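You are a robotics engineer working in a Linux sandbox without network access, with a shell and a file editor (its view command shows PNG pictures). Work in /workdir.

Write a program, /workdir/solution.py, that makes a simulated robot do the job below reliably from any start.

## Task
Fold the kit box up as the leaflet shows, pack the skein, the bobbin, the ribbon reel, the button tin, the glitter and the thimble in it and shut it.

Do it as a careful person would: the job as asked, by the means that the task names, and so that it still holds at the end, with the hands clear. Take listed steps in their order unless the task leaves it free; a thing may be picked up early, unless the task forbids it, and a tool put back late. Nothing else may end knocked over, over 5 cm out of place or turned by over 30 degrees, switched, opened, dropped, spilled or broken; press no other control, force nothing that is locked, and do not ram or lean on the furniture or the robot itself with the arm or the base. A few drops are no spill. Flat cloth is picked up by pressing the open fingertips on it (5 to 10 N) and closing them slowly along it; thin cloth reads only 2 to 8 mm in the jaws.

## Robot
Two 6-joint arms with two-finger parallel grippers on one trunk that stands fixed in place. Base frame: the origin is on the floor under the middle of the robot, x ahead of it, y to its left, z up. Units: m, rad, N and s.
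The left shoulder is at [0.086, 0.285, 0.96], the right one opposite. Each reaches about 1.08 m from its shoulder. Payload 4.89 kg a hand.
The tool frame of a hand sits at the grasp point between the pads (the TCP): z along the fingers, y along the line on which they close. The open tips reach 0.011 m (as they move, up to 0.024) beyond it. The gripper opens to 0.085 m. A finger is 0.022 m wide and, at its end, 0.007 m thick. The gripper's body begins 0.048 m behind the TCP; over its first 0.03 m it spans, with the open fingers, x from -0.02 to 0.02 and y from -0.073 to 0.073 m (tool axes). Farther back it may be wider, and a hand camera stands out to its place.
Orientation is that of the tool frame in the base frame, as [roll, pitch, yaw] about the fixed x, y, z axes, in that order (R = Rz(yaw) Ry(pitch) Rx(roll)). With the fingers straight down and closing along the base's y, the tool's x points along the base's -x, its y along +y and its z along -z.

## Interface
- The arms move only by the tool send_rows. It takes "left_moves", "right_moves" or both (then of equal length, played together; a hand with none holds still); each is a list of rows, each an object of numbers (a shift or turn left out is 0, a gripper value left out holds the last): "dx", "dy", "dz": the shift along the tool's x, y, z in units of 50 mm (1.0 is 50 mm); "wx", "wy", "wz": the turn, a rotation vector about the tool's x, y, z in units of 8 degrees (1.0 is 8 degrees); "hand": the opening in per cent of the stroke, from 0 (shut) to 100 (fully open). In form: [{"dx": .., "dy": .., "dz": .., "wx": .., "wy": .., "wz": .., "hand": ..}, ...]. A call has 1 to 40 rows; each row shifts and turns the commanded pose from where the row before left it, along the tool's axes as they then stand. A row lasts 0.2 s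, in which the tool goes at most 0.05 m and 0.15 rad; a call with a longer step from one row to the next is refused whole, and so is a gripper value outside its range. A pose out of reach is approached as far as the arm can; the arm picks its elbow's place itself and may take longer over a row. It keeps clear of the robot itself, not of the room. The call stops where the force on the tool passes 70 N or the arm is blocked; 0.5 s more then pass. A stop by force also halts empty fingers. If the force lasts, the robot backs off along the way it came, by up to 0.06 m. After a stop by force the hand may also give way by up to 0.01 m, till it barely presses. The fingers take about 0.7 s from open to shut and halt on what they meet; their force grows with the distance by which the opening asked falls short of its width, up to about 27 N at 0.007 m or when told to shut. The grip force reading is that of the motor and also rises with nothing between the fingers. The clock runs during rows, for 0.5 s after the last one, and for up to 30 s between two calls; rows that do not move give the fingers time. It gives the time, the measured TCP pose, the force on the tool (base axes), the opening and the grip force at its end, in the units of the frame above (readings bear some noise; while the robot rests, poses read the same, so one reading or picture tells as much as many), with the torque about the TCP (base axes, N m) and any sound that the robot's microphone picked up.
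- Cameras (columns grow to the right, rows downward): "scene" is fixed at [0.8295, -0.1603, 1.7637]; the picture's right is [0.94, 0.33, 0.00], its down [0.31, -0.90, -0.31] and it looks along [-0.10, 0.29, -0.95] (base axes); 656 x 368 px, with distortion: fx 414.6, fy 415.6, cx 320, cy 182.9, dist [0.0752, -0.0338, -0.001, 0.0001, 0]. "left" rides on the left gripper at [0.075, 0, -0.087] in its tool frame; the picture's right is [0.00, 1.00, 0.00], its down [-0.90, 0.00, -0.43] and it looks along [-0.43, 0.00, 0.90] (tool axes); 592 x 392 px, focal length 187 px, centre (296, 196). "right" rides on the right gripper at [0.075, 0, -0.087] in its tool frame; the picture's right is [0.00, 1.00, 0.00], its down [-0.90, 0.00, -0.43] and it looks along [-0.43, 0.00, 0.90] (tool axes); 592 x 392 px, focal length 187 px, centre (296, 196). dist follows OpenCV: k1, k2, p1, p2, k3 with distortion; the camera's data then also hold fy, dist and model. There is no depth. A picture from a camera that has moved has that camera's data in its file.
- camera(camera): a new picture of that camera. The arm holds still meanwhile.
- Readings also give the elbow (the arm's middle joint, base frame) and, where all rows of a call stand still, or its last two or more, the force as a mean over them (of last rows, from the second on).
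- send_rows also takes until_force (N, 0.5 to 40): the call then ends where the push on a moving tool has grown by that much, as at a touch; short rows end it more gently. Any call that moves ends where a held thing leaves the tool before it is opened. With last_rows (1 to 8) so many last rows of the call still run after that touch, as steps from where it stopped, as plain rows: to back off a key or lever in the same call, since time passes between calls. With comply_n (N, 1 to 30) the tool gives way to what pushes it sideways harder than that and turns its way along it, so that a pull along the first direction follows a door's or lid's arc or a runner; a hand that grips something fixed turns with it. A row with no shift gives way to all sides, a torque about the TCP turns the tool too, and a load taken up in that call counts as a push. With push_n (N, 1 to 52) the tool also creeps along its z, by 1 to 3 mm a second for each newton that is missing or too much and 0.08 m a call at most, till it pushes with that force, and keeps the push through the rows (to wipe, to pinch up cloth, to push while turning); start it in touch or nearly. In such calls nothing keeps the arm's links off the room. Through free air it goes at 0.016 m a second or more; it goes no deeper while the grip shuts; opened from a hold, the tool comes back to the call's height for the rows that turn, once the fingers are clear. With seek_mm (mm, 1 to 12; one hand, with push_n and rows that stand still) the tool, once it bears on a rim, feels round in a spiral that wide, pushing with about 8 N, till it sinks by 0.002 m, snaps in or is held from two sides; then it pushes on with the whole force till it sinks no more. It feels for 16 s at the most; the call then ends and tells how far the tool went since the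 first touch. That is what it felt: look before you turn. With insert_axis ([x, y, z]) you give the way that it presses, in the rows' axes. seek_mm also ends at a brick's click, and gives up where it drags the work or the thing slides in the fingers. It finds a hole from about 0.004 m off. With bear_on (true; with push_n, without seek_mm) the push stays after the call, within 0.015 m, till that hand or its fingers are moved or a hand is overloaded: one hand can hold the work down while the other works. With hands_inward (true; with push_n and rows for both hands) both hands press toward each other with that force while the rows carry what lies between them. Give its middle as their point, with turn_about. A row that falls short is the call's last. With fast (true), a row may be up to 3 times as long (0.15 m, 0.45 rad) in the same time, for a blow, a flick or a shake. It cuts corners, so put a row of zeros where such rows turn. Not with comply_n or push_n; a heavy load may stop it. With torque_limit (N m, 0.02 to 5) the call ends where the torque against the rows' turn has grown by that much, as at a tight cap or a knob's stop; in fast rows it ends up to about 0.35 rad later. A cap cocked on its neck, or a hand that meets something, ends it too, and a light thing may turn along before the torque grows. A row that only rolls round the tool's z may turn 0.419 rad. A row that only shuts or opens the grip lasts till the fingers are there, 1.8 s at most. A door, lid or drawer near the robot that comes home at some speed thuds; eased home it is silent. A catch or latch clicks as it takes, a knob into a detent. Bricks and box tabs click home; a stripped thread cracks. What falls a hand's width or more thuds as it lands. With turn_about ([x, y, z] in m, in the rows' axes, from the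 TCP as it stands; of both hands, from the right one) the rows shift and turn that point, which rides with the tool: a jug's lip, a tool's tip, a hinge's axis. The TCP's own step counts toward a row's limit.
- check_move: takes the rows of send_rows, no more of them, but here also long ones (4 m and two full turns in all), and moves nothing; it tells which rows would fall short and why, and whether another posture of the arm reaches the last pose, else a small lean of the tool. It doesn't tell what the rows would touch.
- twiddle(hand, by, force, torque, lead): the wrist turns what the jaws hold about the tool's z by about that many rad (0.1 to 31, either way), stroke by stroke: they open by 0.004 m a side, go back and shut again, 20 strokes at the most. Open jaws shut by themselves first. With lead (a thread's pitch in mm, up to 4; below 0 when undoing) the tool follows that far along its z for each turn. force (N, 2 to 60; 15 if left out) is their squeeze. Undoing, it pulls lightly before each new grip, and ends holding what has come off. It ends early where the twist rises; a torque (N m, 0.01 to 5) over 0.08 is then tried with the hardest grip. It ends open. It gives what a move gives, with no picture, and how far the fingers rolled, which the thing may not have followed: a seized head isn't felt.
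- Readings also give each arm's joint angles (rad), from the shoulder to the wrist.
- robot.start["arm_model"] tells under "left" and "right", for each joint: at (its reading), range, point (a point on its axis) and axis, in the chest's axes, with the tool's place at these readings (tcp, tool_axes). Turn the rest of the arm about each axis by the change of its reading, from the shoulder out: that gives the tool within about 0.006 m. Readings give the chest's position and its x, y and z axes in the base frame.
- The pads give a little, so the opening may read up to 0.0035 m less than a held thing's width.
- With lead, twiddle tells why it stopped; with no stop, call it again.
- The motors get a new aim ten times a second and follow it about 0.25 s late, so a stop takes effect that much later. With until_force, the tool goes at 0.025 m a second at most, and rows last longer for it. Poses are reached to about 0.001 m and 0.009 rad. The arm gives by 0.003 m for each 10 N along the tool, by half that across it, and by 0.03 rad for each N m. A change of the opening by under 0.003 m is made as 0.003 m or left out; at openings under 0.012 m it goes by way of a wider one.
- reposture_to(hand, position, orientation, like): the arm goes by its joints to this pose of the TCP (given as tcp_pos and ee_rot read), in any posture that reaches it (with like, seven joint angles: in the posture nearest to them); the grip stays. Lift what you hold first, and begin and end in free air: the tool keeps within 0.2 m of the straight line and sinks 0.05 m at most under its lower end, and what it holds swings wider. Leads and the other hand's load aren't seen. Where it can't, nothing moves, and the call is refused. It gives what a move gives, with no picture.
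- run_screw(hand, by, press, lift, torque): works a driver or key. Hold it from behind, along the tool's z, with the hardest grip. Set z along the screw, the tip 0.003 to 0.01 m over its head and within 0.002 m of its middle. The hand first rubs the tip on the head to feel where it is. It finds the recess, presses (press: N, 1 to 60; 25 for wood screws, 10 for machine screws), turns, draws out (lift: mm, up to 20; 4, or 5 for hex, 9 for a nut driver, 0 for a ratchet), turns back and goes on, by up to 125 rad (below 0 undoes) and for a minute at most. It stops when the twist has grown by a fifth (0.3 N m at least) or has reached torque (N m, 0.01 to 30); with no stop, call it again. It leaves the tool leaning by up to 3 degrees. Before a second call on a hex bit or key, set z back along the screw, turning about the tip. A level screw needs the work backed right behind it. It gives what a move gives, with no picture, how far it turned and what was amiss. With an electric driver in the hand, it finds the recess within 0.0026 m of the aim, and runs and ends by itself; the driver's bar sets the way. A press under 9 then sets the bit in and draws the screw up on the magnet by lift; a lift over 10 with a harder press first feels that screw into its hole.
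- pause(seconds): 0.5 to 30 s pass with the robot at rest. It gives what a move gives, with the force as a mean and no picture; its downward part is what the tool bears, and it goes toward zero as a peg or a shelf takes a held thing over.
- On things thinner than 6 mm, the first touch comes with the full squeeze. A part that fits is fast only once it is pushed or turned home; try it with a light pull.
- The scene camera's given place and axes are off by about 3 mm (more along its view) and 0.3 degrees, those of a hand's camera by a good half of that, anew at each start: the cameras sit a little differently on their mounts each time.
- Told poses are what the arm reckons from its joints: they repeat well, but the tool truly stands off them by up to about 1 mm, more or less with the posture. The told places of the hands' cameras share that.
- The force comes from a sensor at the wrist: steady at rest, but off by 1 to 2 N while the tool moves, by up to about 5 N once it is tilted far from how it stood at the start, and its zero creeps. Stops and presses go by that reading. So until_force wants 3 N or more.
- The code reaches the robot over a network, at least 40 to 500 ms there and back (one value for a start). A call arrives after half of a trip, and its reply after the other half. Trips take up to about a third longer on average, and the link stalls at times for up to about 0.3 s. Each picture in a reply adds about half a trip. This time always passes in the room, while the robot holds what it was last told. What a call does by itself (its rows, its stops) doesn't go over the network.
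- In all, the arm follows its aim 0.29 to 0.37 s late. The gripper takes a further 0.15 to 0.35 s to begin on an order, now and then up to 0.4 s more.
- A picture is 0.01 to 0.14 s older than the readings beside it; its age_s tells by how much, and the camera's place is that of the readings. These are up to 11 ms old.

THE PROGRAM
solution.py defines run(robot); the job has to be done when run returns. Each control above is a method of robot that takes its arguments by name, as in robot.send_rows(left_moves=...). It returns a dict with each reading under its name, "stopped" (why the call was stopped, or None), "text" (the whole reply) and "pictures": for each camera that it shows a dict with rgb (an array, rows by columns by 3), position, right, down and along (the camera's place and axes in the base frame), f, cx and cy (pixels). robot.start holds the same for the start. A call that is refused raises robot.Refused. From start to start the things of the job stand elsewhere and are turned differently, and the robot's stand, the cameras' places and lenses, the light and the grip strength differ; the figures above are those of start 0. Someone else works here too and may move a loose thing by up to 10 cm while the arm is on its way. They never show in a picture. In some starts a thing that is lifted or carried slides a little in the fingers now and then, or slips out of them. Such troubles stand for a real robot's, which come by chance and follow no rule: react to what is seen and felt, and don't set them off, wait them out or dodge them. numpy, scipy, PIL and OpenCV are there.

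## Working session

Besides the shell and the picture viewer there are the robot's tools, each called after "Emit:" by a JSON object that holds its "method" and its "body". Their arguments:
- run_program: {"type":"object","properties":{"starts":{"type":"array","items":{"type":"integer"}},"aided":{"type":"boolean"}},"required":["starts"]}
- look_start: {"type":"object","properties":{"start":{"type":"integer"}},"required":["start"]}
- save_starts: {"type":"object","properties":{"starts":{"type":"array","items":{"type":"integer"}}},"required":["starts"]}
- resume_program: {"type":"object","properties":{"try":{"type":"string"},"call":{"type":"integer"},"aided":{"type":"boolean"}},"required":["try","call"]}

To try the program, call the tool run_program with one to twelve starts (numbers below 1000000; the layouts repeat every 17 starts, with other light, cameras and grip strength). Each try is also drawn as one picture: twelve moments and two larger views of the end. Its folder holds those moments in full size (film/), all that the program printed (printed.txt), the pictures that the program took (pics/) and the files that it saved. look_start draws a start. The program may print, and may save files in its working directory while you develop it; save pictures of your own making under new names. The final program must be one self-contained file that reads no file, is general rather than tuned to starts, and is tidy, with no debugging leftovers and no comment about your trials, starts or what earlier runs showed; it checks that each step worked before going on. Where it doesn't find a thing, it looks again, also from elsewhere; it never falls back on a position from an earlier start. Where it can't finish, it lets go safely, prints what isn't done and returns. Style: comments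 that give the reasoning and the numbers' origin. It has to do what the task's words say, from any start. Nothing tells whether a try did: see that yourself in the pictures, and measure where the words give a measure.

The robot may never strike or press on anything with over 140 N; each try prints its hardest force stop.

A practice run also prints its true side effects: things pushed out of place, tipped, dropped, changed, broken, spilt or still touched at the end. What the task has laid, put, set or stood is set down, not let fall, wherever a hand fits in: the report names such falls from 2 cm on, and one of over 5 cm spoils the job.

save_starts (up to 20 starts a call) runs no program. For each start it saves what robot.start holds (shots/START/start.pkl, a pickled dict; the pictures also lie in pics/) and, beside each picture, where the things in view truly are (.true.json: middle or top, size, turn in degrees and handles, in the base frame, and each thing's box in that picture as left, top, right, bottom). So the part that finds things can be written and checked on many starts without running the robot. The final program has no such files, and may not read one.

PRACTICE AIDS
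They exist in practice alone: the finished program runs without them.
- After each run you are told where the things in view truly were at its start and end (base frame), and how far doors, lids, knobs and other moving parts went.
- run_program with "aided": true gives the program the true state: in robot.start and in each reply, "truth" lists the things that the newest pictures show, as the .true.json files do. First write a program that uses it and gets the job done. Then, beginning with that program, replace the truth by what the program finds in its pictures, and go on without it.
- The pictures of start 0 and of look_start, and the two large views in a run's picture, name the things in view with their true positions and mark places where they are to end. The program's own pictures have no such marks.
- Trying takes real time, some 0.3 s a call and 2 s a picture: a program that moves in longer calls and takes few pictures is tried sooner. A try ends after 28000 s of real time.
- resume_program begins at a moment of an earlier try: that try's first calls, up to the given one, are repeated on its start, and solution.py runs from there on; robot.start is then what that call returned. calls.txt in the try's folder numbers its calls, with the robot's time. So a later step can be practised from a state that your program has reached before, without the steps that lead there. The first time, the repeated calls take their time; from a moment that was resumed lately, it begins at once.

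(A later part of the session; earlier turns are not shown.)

```bash
cd /workdir; cat > lib0.py <<'EOF'
import numpy as np, cv2, math, pickle
from scipy.spatial.transform import Rotation as Rot
def unit(v):
    v=np.asarray(v,float); return v/np.linalg.norm(v)
def frame(z,y):
    z=unit(z); y=np.asarray(y,float); y=unit(y-z*(y@z)); return np.column_stack([np.cross(y,z),y,z])
class Bot:
    def __init__(s,robot):
        s.r=robot; s.last=robot.start
    def pose(s,h):
        return np.array(s.last[h+'_tcp_pos']), Rot.from_euler('xyz',s.last[h+'_ee_rot']).as_matrix()
    def rows(s,p,R,p1,R1,step=0.04,turn=0.13):
        rv=Rot.from_matrix(R.T@R1).as_rotvec()
        n=max(1,math.ceil(np.linalg.norm(p1-p)/step),math.ceil(np.linalg.norm(rv)/turn))
        out=[]
        for i in range(n):
            Ri=R@Rot.from_rotvec(rv*i/n).as_matrix()
            d=Ri.T@((p1-p)/n)/0.05; w=np.degrees(rv/n)/8
            out.append(dict(dx=d[0],dy=d[1],dz=d[2],wx=w[0],wy=w[1],wz=w[2]))
        return out
    def go(s,h,p1,R1=None,hand=None,step=0.04,**kw):
        p,R=s.pose(h)
        if R1 is None: R1=R
        rows=s.rows(p,R,np.array(p1,float),R1,step)
        if hand is not None: rows[0]['hand']=hand
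        for i in range(0,len(rows),40):
            s.last=s.r.send_rows(**{h+'_moves':[{k:float(v) for k,v in r.items()} for r in rows[i:i+40]]},**kw)
        p,R=s.pose(h)
        print(h,'t',s.last['time_s'],'err',np.round((p-p1)*1000,1),round(np.degrees(Rot.from_matrix(R.T@R1).magnitude()),1),'F',s.last[h+'_ft_force'],'stop',s.last['stopped'])
        return s.last
EOF
cat > solution.py <<'EOF'
import sys; sys.path.insert(0,'/workdir')
EOF
cat lib0.py > solution.py
cat >> solution.py <<'EOF'
def run(robot):
    b=Bot(robot)
    Rd=frame([0,0,-1],[0,1,0])
    r=b.go('left',[0.70,0.23,1.02],Rd)
    print(r['text']); print(r.keys(), r['pictures'].keys())
    r=robot.camera(camera='left'); print(r['text']); print(r.keys())
    # look straight down on the blank
    Rc=Rd@Rot.from_euler('y',25.4,degrees=True).as_matrix()
    for x in (0.72,0.62,0.50,0.38):
        cam=np.array([x,0.231+(x-0.626)*0.23,0.96])
        b.go('left',cam-Rc@np.array([0.075,0,-0.087]),Rc)
        robot.camera(camera='left')
    b.go('left',[0.70,0.2,1.0],Rd)
    n=np.array([0,-np.cos(0.47),np.sin(0.47)])
    up=np.array([0,np.sin(0.47),np.cos(0.47)])
    Rc=frame(-n,[1,0,0])@Rot.from_euler('y',25.4,degrees=True).as_matrix()
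    Rc=frame([0,0.5,-0.8],[1,0,0])
    c=np.array([0.735,0.485,0.873])
    for dx,du,dist in ((0,0,0.27),(-0.11,0.03,0.19),(0.11,0.03,0.19),(0.11,-0.04,0.19),(-0.11,-0.04,0.19)):
        cam=c+n*dist+up*du+np.array([dx,0,0])
        Rc=frame(-n,[1,0,0])
        b.go('left',cam-Rc@np.array([0.075,0,-0.087])+up*0.03,Rc)
        robot.camera(camera='left')
EOF
```

```text
(no output)
```

Emit:
{"method": "run_program", "body": {"starts": [0], "aided": true}}

```text
start 0: the program ran to its end; ended at 24 s after 21 calls; force stops 0; side effects: none; picture: runs/002_start0/film.png
truly, at the start (base frame, m): kit box middle [0.626, 0.231, 0.741], turned 103.0 degrees; skein middle [1.079, 0.239, 0.756], turned -86.0 degrees; kit box inside top [0.625, 0.231, 0.743], turned 103.0 degrees; bobbin middle [0.88, 0.362, 0.753], turned 143.0 degrees; ribbon reel middle [1.035, 0.065, 0.749], turned 67.0 degrees; button tin middle [0.951, 0.15, 0.75], turned -91.0 degrees; glitter middle [0.825, 0.07, 0.752], turned -24.0 degrees; thimble middle [1.004, 0.141, 0.751], turned 42.0 degrees; leaflet middle [0.735, 0.502, 0.873], turned 2.0 degrees; kit box left back ear middle [0.544, 0.092, 0.741], turned to 0.0 degrees (shut 90.0, open 0.0); kit box right side middle [0.6, 0.345, 0.741], turned to 0.0 degrees (shut 90.0, open 0.0); kit box left lid wing middle [0.433, 0.077, 0.741], turned to 0.0 degrees (shut 90.0, open 0.0); kit box right front ear middle [0.71, 0.371, 0.741], turned to -0.0 degrees (shut 90.0, open 0.0); kit box right back ear middle [0.491, 0.32, 0.741], turned to 0.0 degrees (shut 90.0, open 0.0); kit box left side middle [0.653, 0.117, 0.741], turned to 0.0 degrees (shut 90.0, open 0.0); kit box front wall middle [0.736, 0.257, 0.741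], turned to -0.0 degrees (shut 90.0, open 0.0)
truly, at the end (base frame, m): kit box middle [0.626, 0.231, 0.741], turned 103.0 degrees; skein middle [1.079, 0.239, 0.756], turned -86.0 degrees; kit box inside top [0.625, 0.231, 0.743], turned 103.0 degrees; bobbin middle [0.88, 0.362, 0.753], turned 143.0 degrees; ribbon reel middle [1.035, 0.065, 0.749], turned 67.0 degrees; button tin middle [0.951, 0.15, 0.75], turned -91.0 degrees; glitter middle [0.825, 0.07, 0.752], turned -24.0 degrees; thimble middle [1.004, 0.141, 0.751], turned 42.0 degrees; kit box right side middle [0.6, 0.345, 0.741], turned to 0.0 degrees (shut 90.0, open 0.0); kit box right front ear middle [0.71, 0.371, 0.741], turned to -0.0 degrees (shut 90.0, open 0.0); kit box right back ear middle [0.491, 0.32, 0.741], turned to 0.0 degrees (shut 90.0, open 0.0); leaflet middle [0.735, 0.502, 0.873], turned 2.0 degrees; kit box front wall middle [0.736, 0.257, 0.741], turned to -0.0 degrees (shut 90.0, open 0.0); kit box wall top middle [0.764, 0.263, 0.741], turned to -0.0 degrees (shut 90.0, open 0.0); kit box back wall middle [0.517, 0.206, 0.741], turned to -0.0 degrees (shut 90.0, open 0.0); kit box inner wall middle [0.791, 0.269, 0.741], turned to -0.0 degrees (shut 90.0, open 0.0)
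truly, parts that move: kit box left back ear turns from 90 (shut) to 0 (open) degrees: 0 at the start, 0 to 0 on the way, 0 at the end; kit box right side turns from 90 (shut) to 0 (open) degrees: 0 at the start, 0 to 0 on the way, 0 at the end; kit box left lid wing turns from 90 (shut) to 0 (open) degrees: 0 at the start, 0 to 0 on the way, 0 at the end; kit box right front ear turns from 90 (shut) to 0 (open) degrees: -0 at the start, -0 to -0 on the way, -0 at the end; kit box right back ear turns from 90 (shut) to 0 (open) degrees: 0 at the start, 0 to 0 on the way, 0 at the end; kit box left side turns from 90 (shut) to 0 (open) degrees: 0 at the start, 0 to 0 on the way, 0 at the end; kit box front wall turns from 90 (shut) to 0 (open) degrees: -0 at the start, -0 to -0 on the way, -0 at the end; kit box wall top turns from 90 (shut) to 0 (open) degrees: -0 at the start, -0 to -0 on the way, -0 at the end
left t 2.6 err [-0.2  1.   0.3] 0.1 F [0.4, -0.5, 0.1] stop None
time_s: 2.6
left_tcp_pos: [0.6998, 0.231, 1.0203]
left_ee_rot: [-3.141, 0.0, -3.14]
left_ft_force: [0.4, -0.5, 0.1]
left_ft_torque: [0.06, 0.08, -0.02]
left_width: 0.0852
left_grip_force: 0.0
left_joint angles: [0.086, 0.415, 0.0, 1.379, 1.794, 1.571, 0.087]
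left_elbow: [0.2298, 0.3992, 1.3491]
right_tcp_pos: [0.5459, -0.1273, 0.9777]
right_ee_rot: [-3.141, 0.0, 3.142]
right_ft_force: [-0.2, -0.2, -0.2]
right_ft_torque: [0.02, -0.02, 0.0]
right_width: 0.0852
right_grip_force: 0.0
right_joint angles: [0.304, 0.216, 0.0, 1.761, 1.977, 1.571, 0.304]
right_elbow: [0.145, -0.3858, 1.3752]
left joints allow a turn about the tool's z of: [3.142, -2.967]
chest position: [0.0, 0.0001, 0.96]
chest axes: [[1.0, 0.0, 0.0], [0.0, 1.0, 0.0], [0.0, 0.0, 1.0]]
dict_keys(['stopped', 'text', 'time_s', 'left_tcp_pos', 'left_ee_rot', 'left_ft_force', 'left_ft_torque', 'left_width', 'left_grip_force', 'left_joint angles', 'left_elbow', 'right_tcp_pos', 'right_ee_rot', 'right_ft_force', 'right_ft_torque', 'right_width', 'right_grip_force', 'right_joint angles', 'right_elbow', "left joints allow a turn about the tool's z of", 'chest position', 'chest axes', 'truth', 'pictures']) dict_keys([])
taken
dict_keys(['stopped', 'text', 'taken', 'truth', 'pictures'])
left t 5.3 err [-0.  -1.  -0.1] 0.2 F [0.7, -0.3, 0.4] stop None
left t 6.8 err [ 0.1  0.3 -0. ] 0.1 F [1.8, -0.1, 0.0] stop None
left t 8.5 err [0.5 0.4 1. ] 0.2 F [1.4, -0.1, 0.4] stop None
left t 10.2 err [0.3 0.8 0.1] 0.6 F [1.4, -0.2, 0.2] stop None
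left t 12.8 err [ 0.4  0.4 -0.8] 0.3 F [-0.3, -0.2, -0.1] stop None
left t 16.6 err [-0.4 -1.2  0.4] 0.2 F [2.9, 1.4, -0.6] stop None
left t 18.2 err [-0.6  0.4 -1.2] 0.4 F [3.2, 0.9, -0.5] stop None
left t 20.3 err [1.  1.8 0.5] 0.4 F [2.9, 1.4, -1.1] stop None
left t 21.6 err [-0.2 -0.9  0.5] 0.5 F [3.3, 1.6, 0.1] stop None
left t 23.9 err [0.2 0.  0.3] 0.4 F [2.6, 1.9, -0.7] stop None
```

```bash
cd /workdir; ls runs/002_start0 runs/002_start0/*/; cat runs/002_start0/calls.txt | head -30
```

```text
runs/002_start0:
calls.txt
film
film.png
pics
printed.txt
solution.py

runs/002_start0/film/:
00_0s.png
01_0s.png
02_5s.png
03_5s.png
04_13s.png
05_13s.png
06_18s.png
07_18s.png
08_24s.png
09_24s.png
10_24s.png
11_24s.png

runs/002_start0/pics/:
000_left.json
000_left.png
000_right.json
000_right.png
000_scene.json
000_scene.png
002_left.json
002_left.png
005_left.json
005_left.png
007_left.json
007_left.png
009_left.json
009_left.png
011_left.json
011_left.png
015_left.json
015_left.png
018_left.json
018_left.png
020_left.json
020_left.png
022_left.json
022_left.png
025_left.json
025_left.png
1 2.6 s send_rows
2 2.7 s camera
3 5.3 s send_rows
4 5.4 s camera
5 6.8 s send_rows
6 6.9 s camera
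7 8.5 s send_rows
8 8.6 s camera
9 10.2 s send_rows
10 10.2 s camera
11 12.8 s send_rows
12 16.6 s send_rows
13 16.7 s camera
14 18.2 s send_rows
15 18.3 s camera
16 20.3 s send_rows
17 20.4 s camera
18 21.6 s send_rows
19 21.7 s camera
20 23.9 s send_rows
21 23.9 s camera
```

View /workdir/runs/002_start0/film.png

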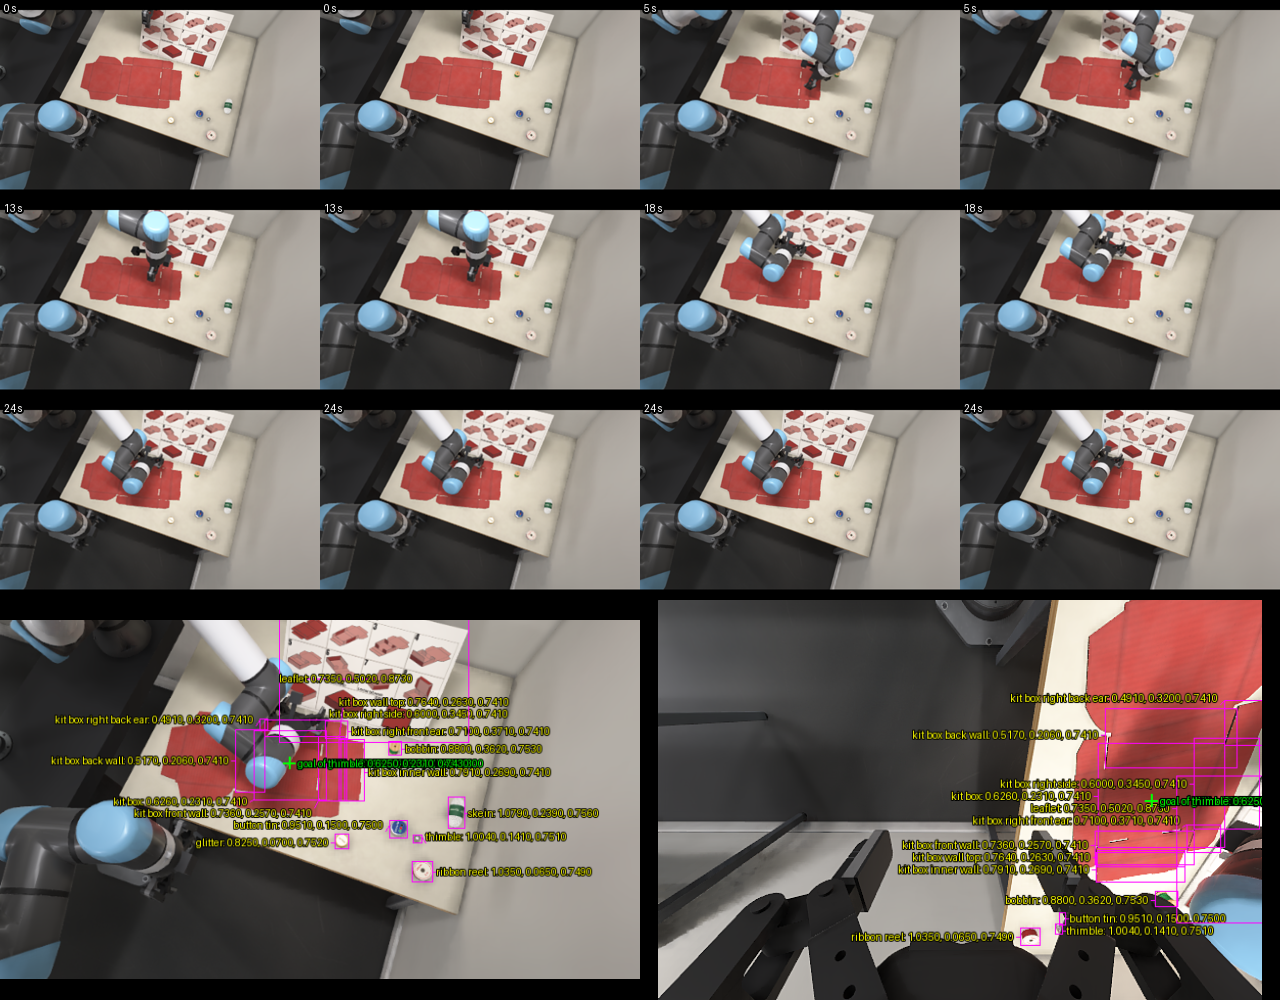

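```bash
cd /workdir; python3 -c "
import cv2,numpy as np
P='runs/002_start0/pics/'
g=lambda n:cv2.imread(P+f'{n:03d}_left.png')
cv2.imwrite('tmp/a.png',np.vstack([np.hstack([g(5),g(7)]),np.hstack([g(9),g(11)])]))
cv2.imwrite('tmp/b.png',cv2.resize(g(15),None,fx=2.5,fy=2.5,interpolation=cv2.INTER_CUBIC))
cv2.imwrite('tmp/c.png',cv2.resize(np.vstack([np.hstack([g(18),g(20)]),np.hstack([g(25),g(22)])]),None,fx=1.5,fy=1.5,interpolation=cv2.INTER_CUBIC))
"
```

```text
(no output)
```

View /workdir/tmp/a.png

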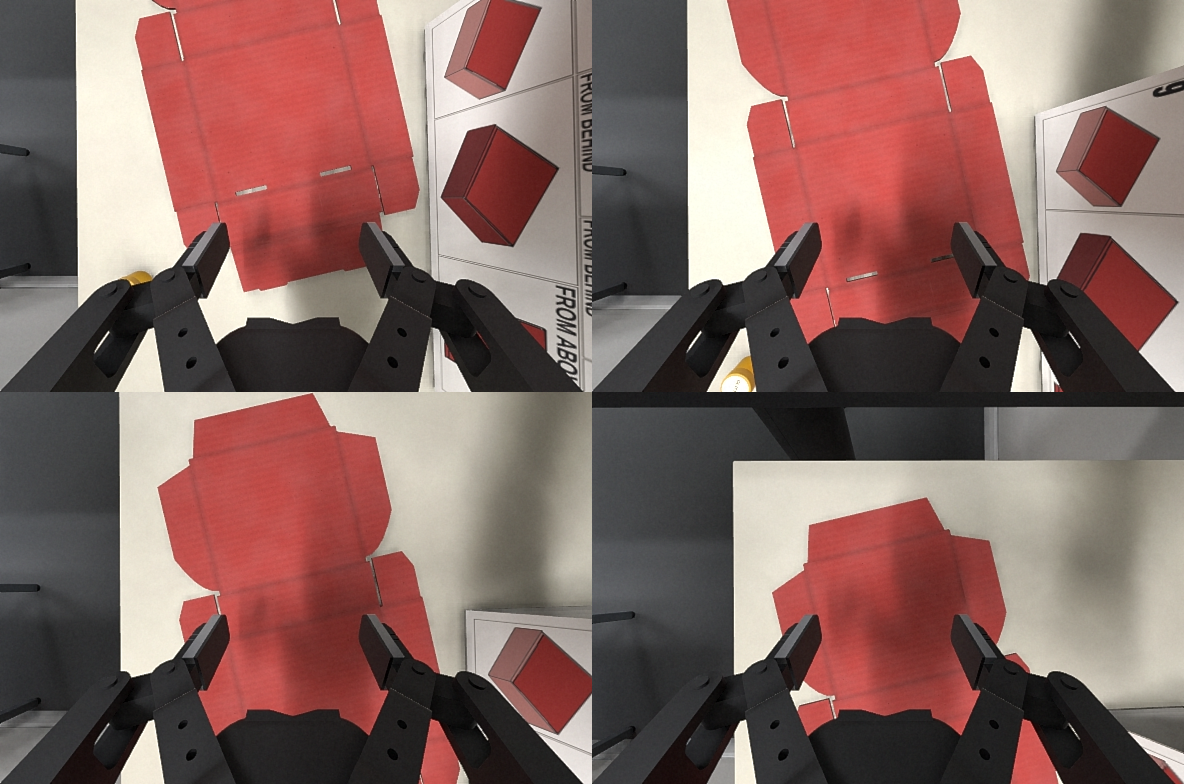

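View /workdir/tmp/c.png

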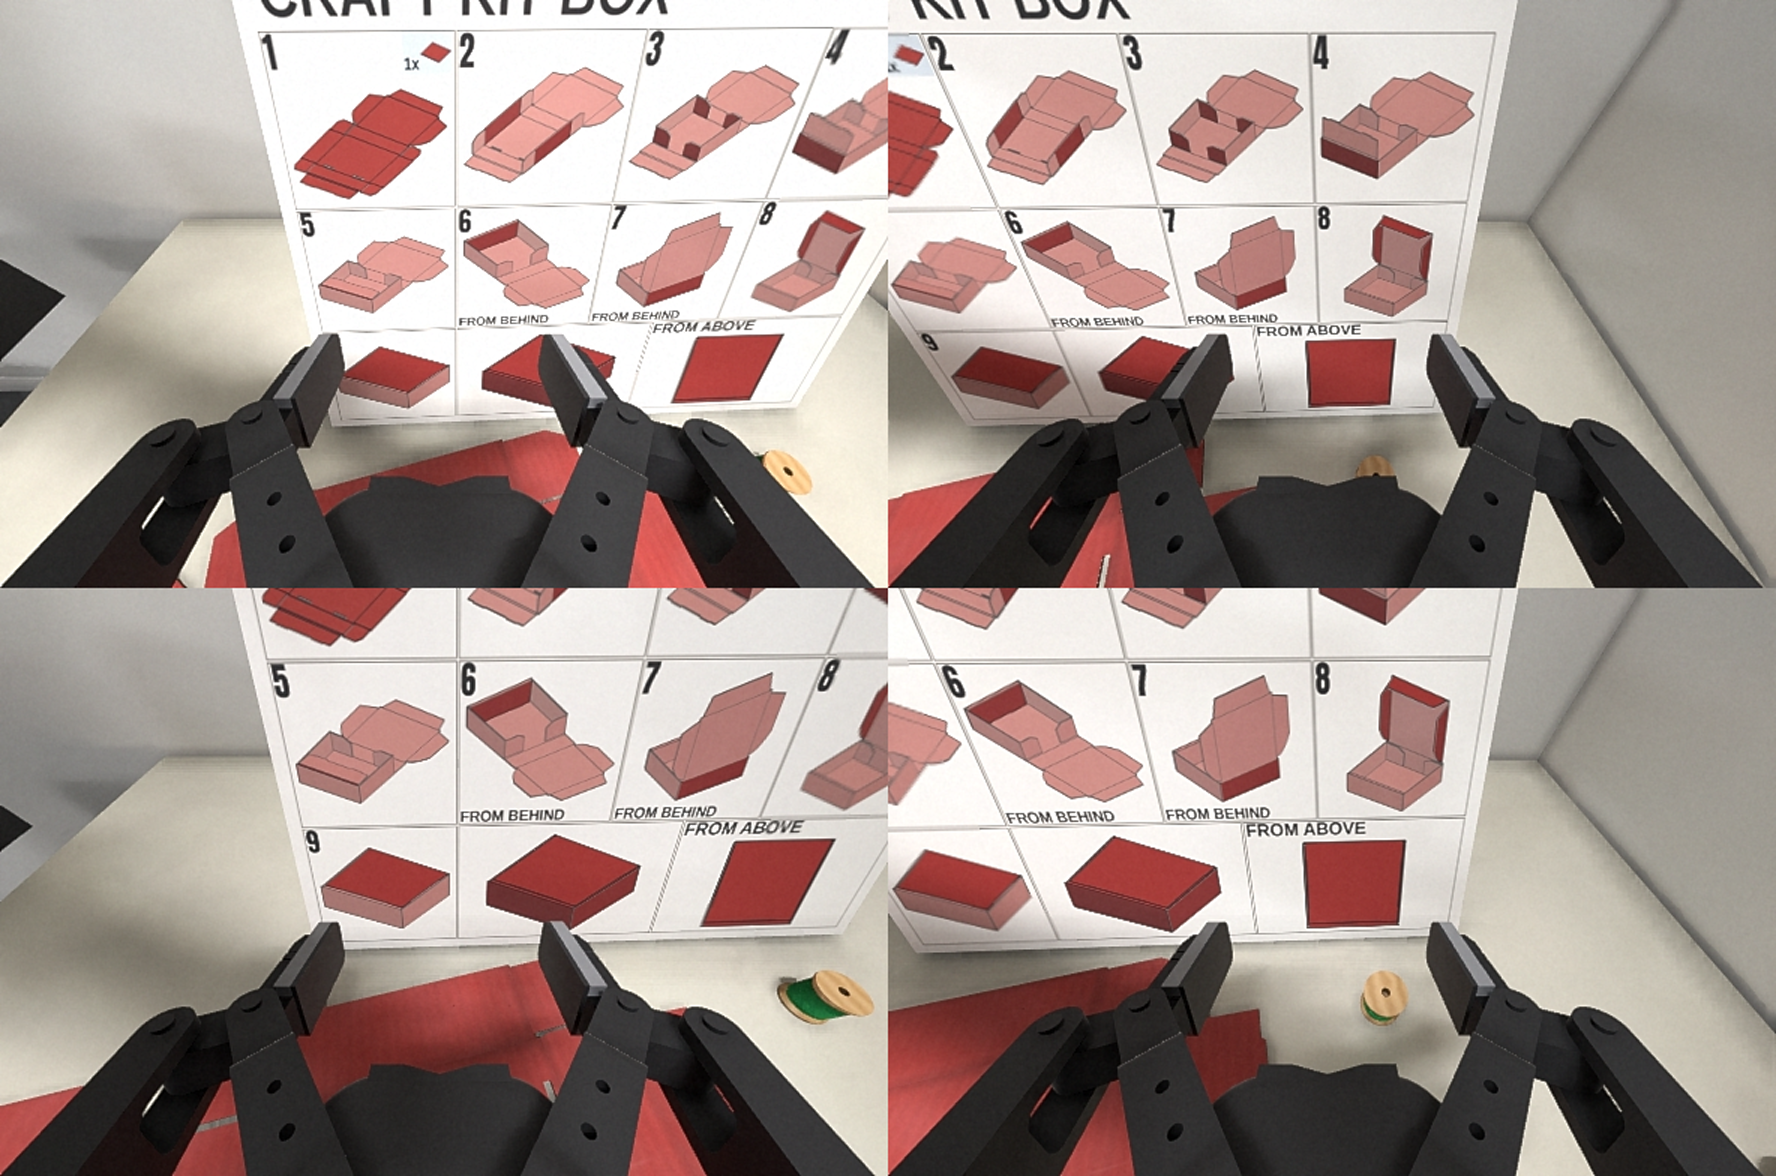

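```bash
cd /workdir; cat > tools.py <<'EOF'
import cv2,json,numpy as np
def load(p):
    c=json.load(open(p+'.json')); c={k:(np.array(v) if isinstance(v,list) else v) for k,v in c.items()}
    c['rgb']=cv2.imread(p+'.png')[:,:,::-1].copy(); return c
def project(c,P):
    d=P-c['position']; x=d@c['right']; y=d@c['down']; z=d@c['along']
    x=x/z; y=y/z
    if 'dist' in c:
        k1,k2,p1,p2,k3=c['dist']; r2=x*x+y*y; f=1+k1*r2+k2*r2*r2+k3*r2**3
        x,y=x*f+2*p1*x*y+p2*(r2+2*x*x), y*f+p1*(r2+2*y*y)+2*p2*x*y
    return np.stack([c['f']*x+c['cx'],c.get('fy',c['f'])*y+c['cy']],-1)
def rect(c,o,yaw,ur,vr,res,z):
    u=np.arange(ur[0],ur[1],res); v=np.arange(vr[1],vr[0],-res)
    U,V=np.meshgrid(u,v); cs,sn=np.cos(yaw),np.sin(yaw)
    P=np.stack([o[0]+U*cs-V*sn,o[1]+U*sn+V*cs,U*0+z],-1)
    m=(project(c,P)-0.5).astype(np.float32)
    return cv2.remap(c['rgb'],m[...,0],m[...,1],cv2.INTER_CUBIC)
EOF
python3 -c "
from tools import *
P='runs/002_start0/pics/'
for n,ur in ((5,(-0.15,0.22)),(9,(-0.38,-0.01))):
    c=load(P+f'{n:03d}_left')
    res=0.00025
    im=rect(c,(0.626,0.231),np.radians(13.2),ur,(-0.16,0.16),res,0.743)[:,:,::-1].copy()
    for u in np.arange(-0.4,0.3,0.02):
        x=int(round((u-ur[0])/res)); cv2.line(im,(x,0),(x,15),(0,0,0),1); cv2.putText(im,f'{u*1000:.0f}',(x-15,30),0,0.45,(255,0,0),1)
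        for v in np.arange(-0.16,0.16,0.02): cv2.circle(im,(x,int(round((0.16-v)/res))),1,(255,0,0),-1)
    for v in np.arange(-0.16,0.16,0.02):
        y=int(round((0.16-v)/res)); cv2.putText(im,f'{v*1000:.0f}',(5,y+4),0,0.45,(255,0,0),1)
    cv2.imwrite(f'tmp/r{n}.png',im)
"
python3 -c "
import json
T={}
for i in range(17):
    for c in ['scene','left','right']:
        for t in json.load(open(f'shots/{i}/pics/000_{c}.true.json'))['things']:
            T.setdefault(i,{}).setdefault(t['name'],t)
import numpy as np
A={}
for i in T:
    b=T[i]['kit box']; y=np.radians(b['yaw']-90); R=np.array([[np.cos(y),np.sin(y),0],[-np.sin(y),np.cos(y),0],[0,0,1]])
    for n,t in T[i].items():
        if 'pivot' in t:
            f=lambda p:R@(np.array(p)-b['centre'])*1000
            A.setdefault(n,[]).append(np.r_[f(t['centre']),f(t['pivot']),R@t['axis'],t['shut_open'],f(t['handles'][0]) if 'handles' in t else [0,0,0]])
np.set_printoptions(suppress=True,linewidth=200)
for n,a in A.items(): print(n,len(a),np.round(np.mean(a,0),1))
"
```

```text
kit box left back ear 14 [-111.7 -117.     0.   -83.1 -117.8    0.    -0.     1.     0.    90.     0.  -133.7 -106.9    0. ]
kit box right side 16 [ -0.2 117.1   0.   -0.2  91.4   0.    1.    0.    0.   90.    0.    0.    0.    0. ]
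kit box left lid wing 9 [-222.5 -107.     0.  -219.4  -87.1    0.    -1.    -0.     0.    90.     0.  -234.3 -122.2    0. ]
kit box right front ear 10 [112.5 117.2   0.   83.  117.8   0.    0.   -1.    0.   90.    0.  135.4 113.1   0. ]
kit box right back ear 17 [-111.8  117.     0.   -83.3  117.7    0.    -0.     1.     0.    90.     0.  -133.7  112.7    0. ]
kit box left side 9 [   0.  -117.2    0.     0.1  -91.4    0.    -1.     0.     0.    90.     0.     0.     0.     0. ]
kit box front wall 3 [112.3   0.    0.   86.6  -0.2   0.   -0.   -1.    0.   90.    0.    0.    0.    0. ]
kit box back wall 14 [-112.2   -0.     0.   -86.6   -0.     0.    -0.     1.     0.    90.     0.     0.     0.     0. ]
kit box right lid wing 14 [-222.7  106.4    0.  -219.6   86.7    0.     1.     0.     0.    90.     0.  -234.6  121.6    0. ]
kit box lid 11 [-219.2   -0.3    0.  -137.7   -0.     0.    -0.     1.     0.    90.     0.     0.     0.     0. ]
kit box lid flap 4 [-321.4   -1.3    0.  -300.5   -1.1    0.    -0.     1.     0.    90.     0.  -335.6   -1.3    0. ]
kit box left front ear 3 [ 112.3 -117.     0.    82.6 -117.5    0.    -0.    -1.     0.    90.     0.   135.  -106.5    0. ]
```

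View /workdir/tmp/r5.png

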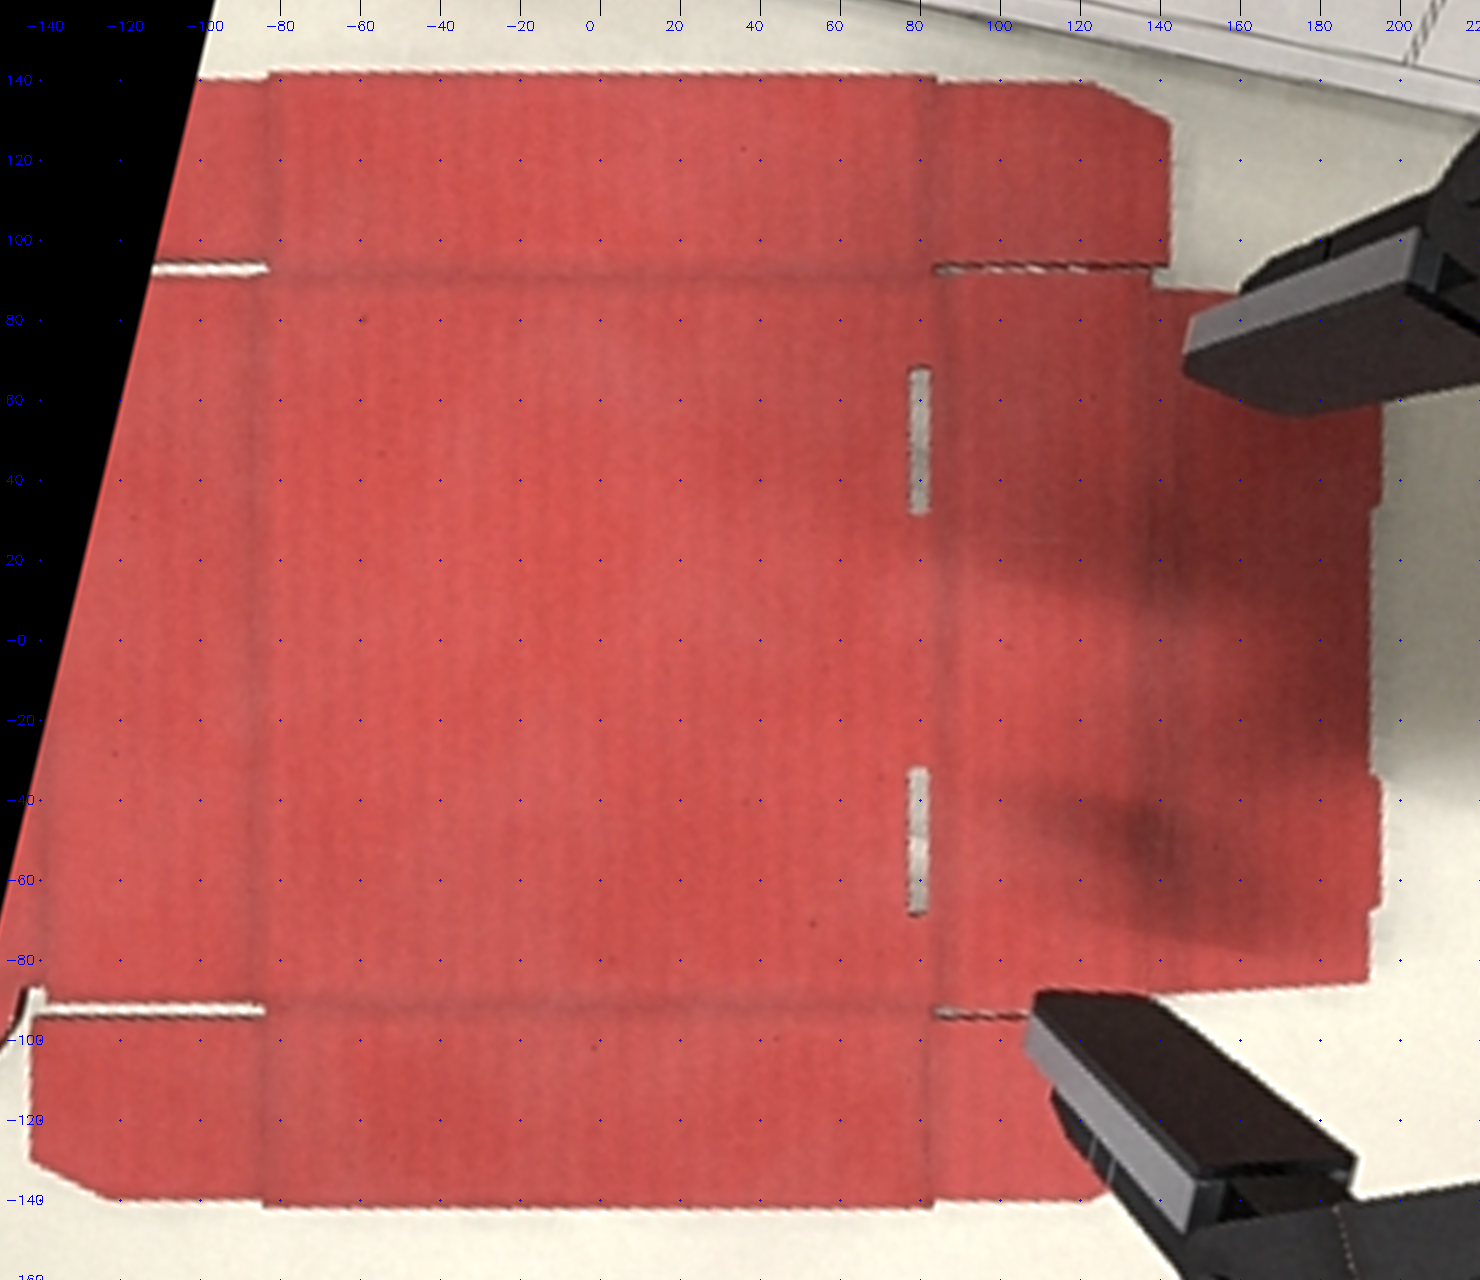

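View /workdir/tmp/r9.png

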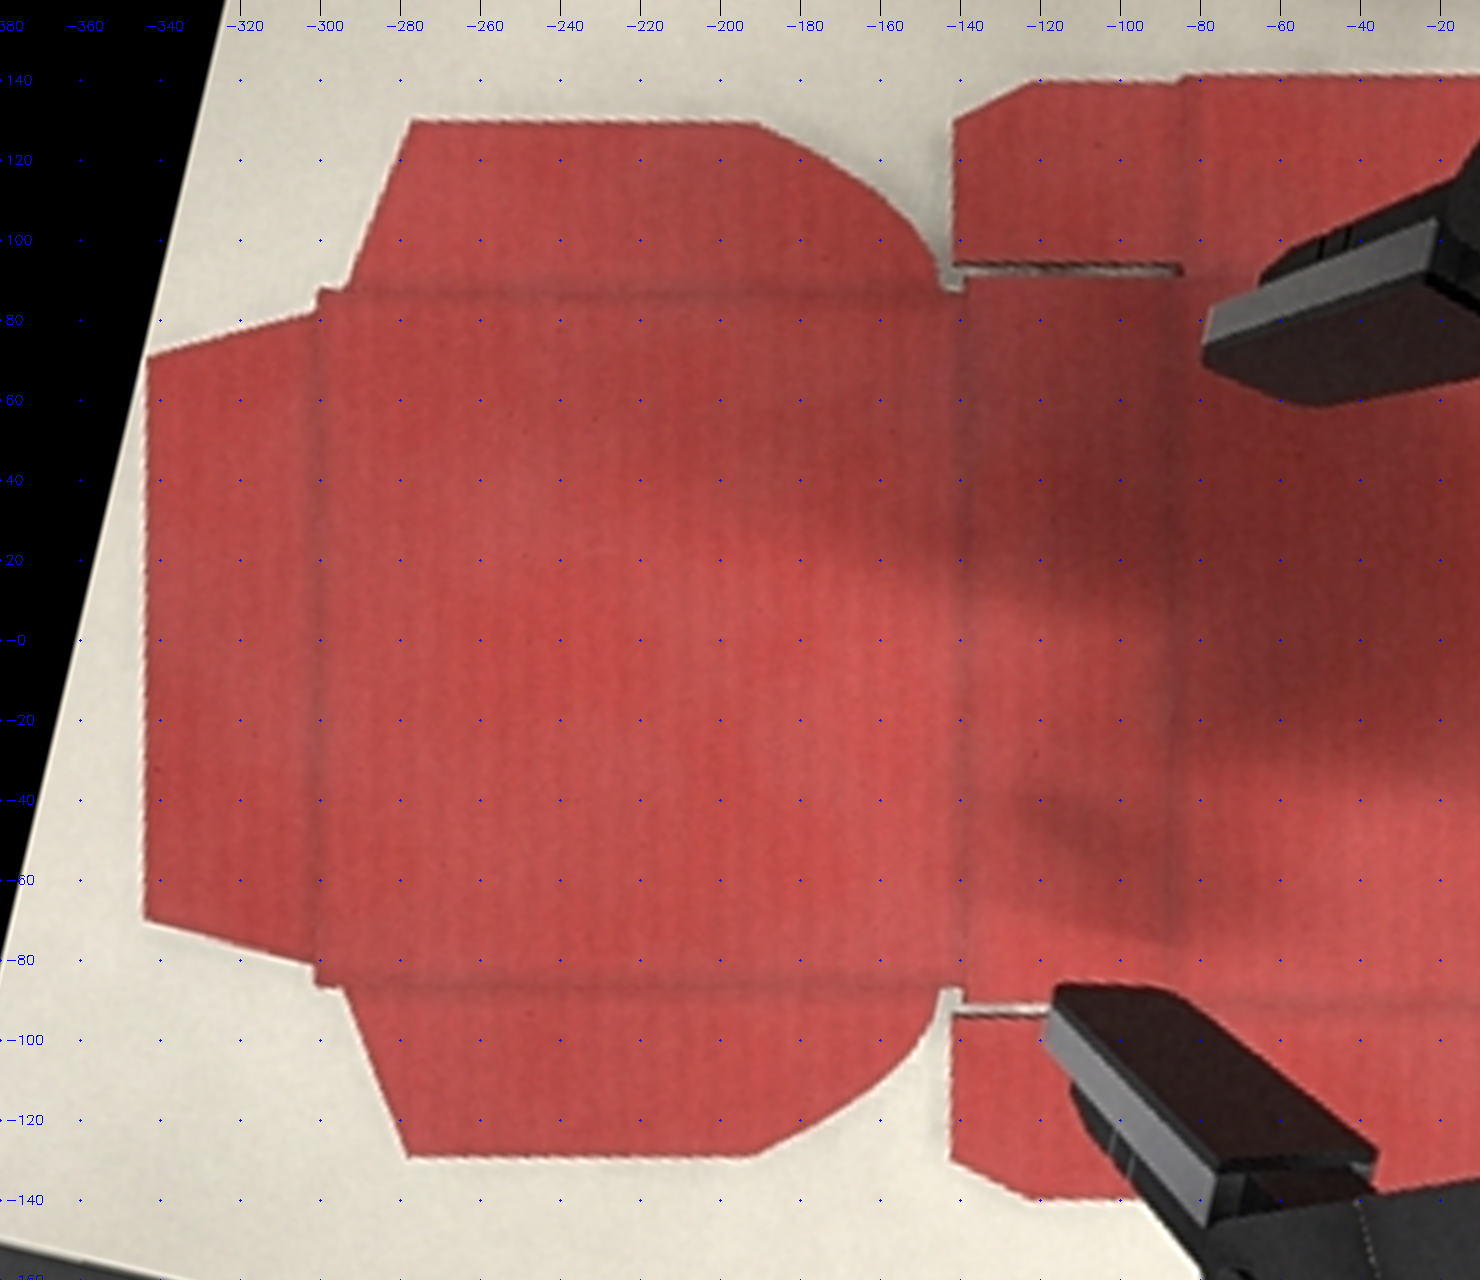

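```bash
cd /workdir; python3 -c "
from tools import *
ims=[]
for i in range(17):
    c=load(f'shots/{i}/pics/000_scene')
    res=0.0035
    im=rect(c,(0,0),0,(0.1,1.3),(-0.75,0.95),res,0.741)[:,:,::-1].copy()
    for x in np.arange(0.1,1.3,0.1):
        for y in np.arange(-0.7,0.95,0.1): cv2.circle(im,(int((x-0.1)/res),int((0.95-y)/res)),1,(255,0,0) if abs(y)>0.01 else (0,255,0),-1)
    for y in (0.42,-0.42): cv2.circle(im,(int((0.06-0.1)/res),int((0.95-y)/res)),int(0.925/res),(0,200,255),1)
    cv2.putText(im,str(i),(5,25),0,1,(0,255,255),2)
    ims.append(im)
ims.append(ims[0]*0)
cv2.imwrite('tmp/a.png',np.vstack([np.hstack(ims[j*6:j*6+6]) for j in range(3)]))
"
```

```text
(no output)
```

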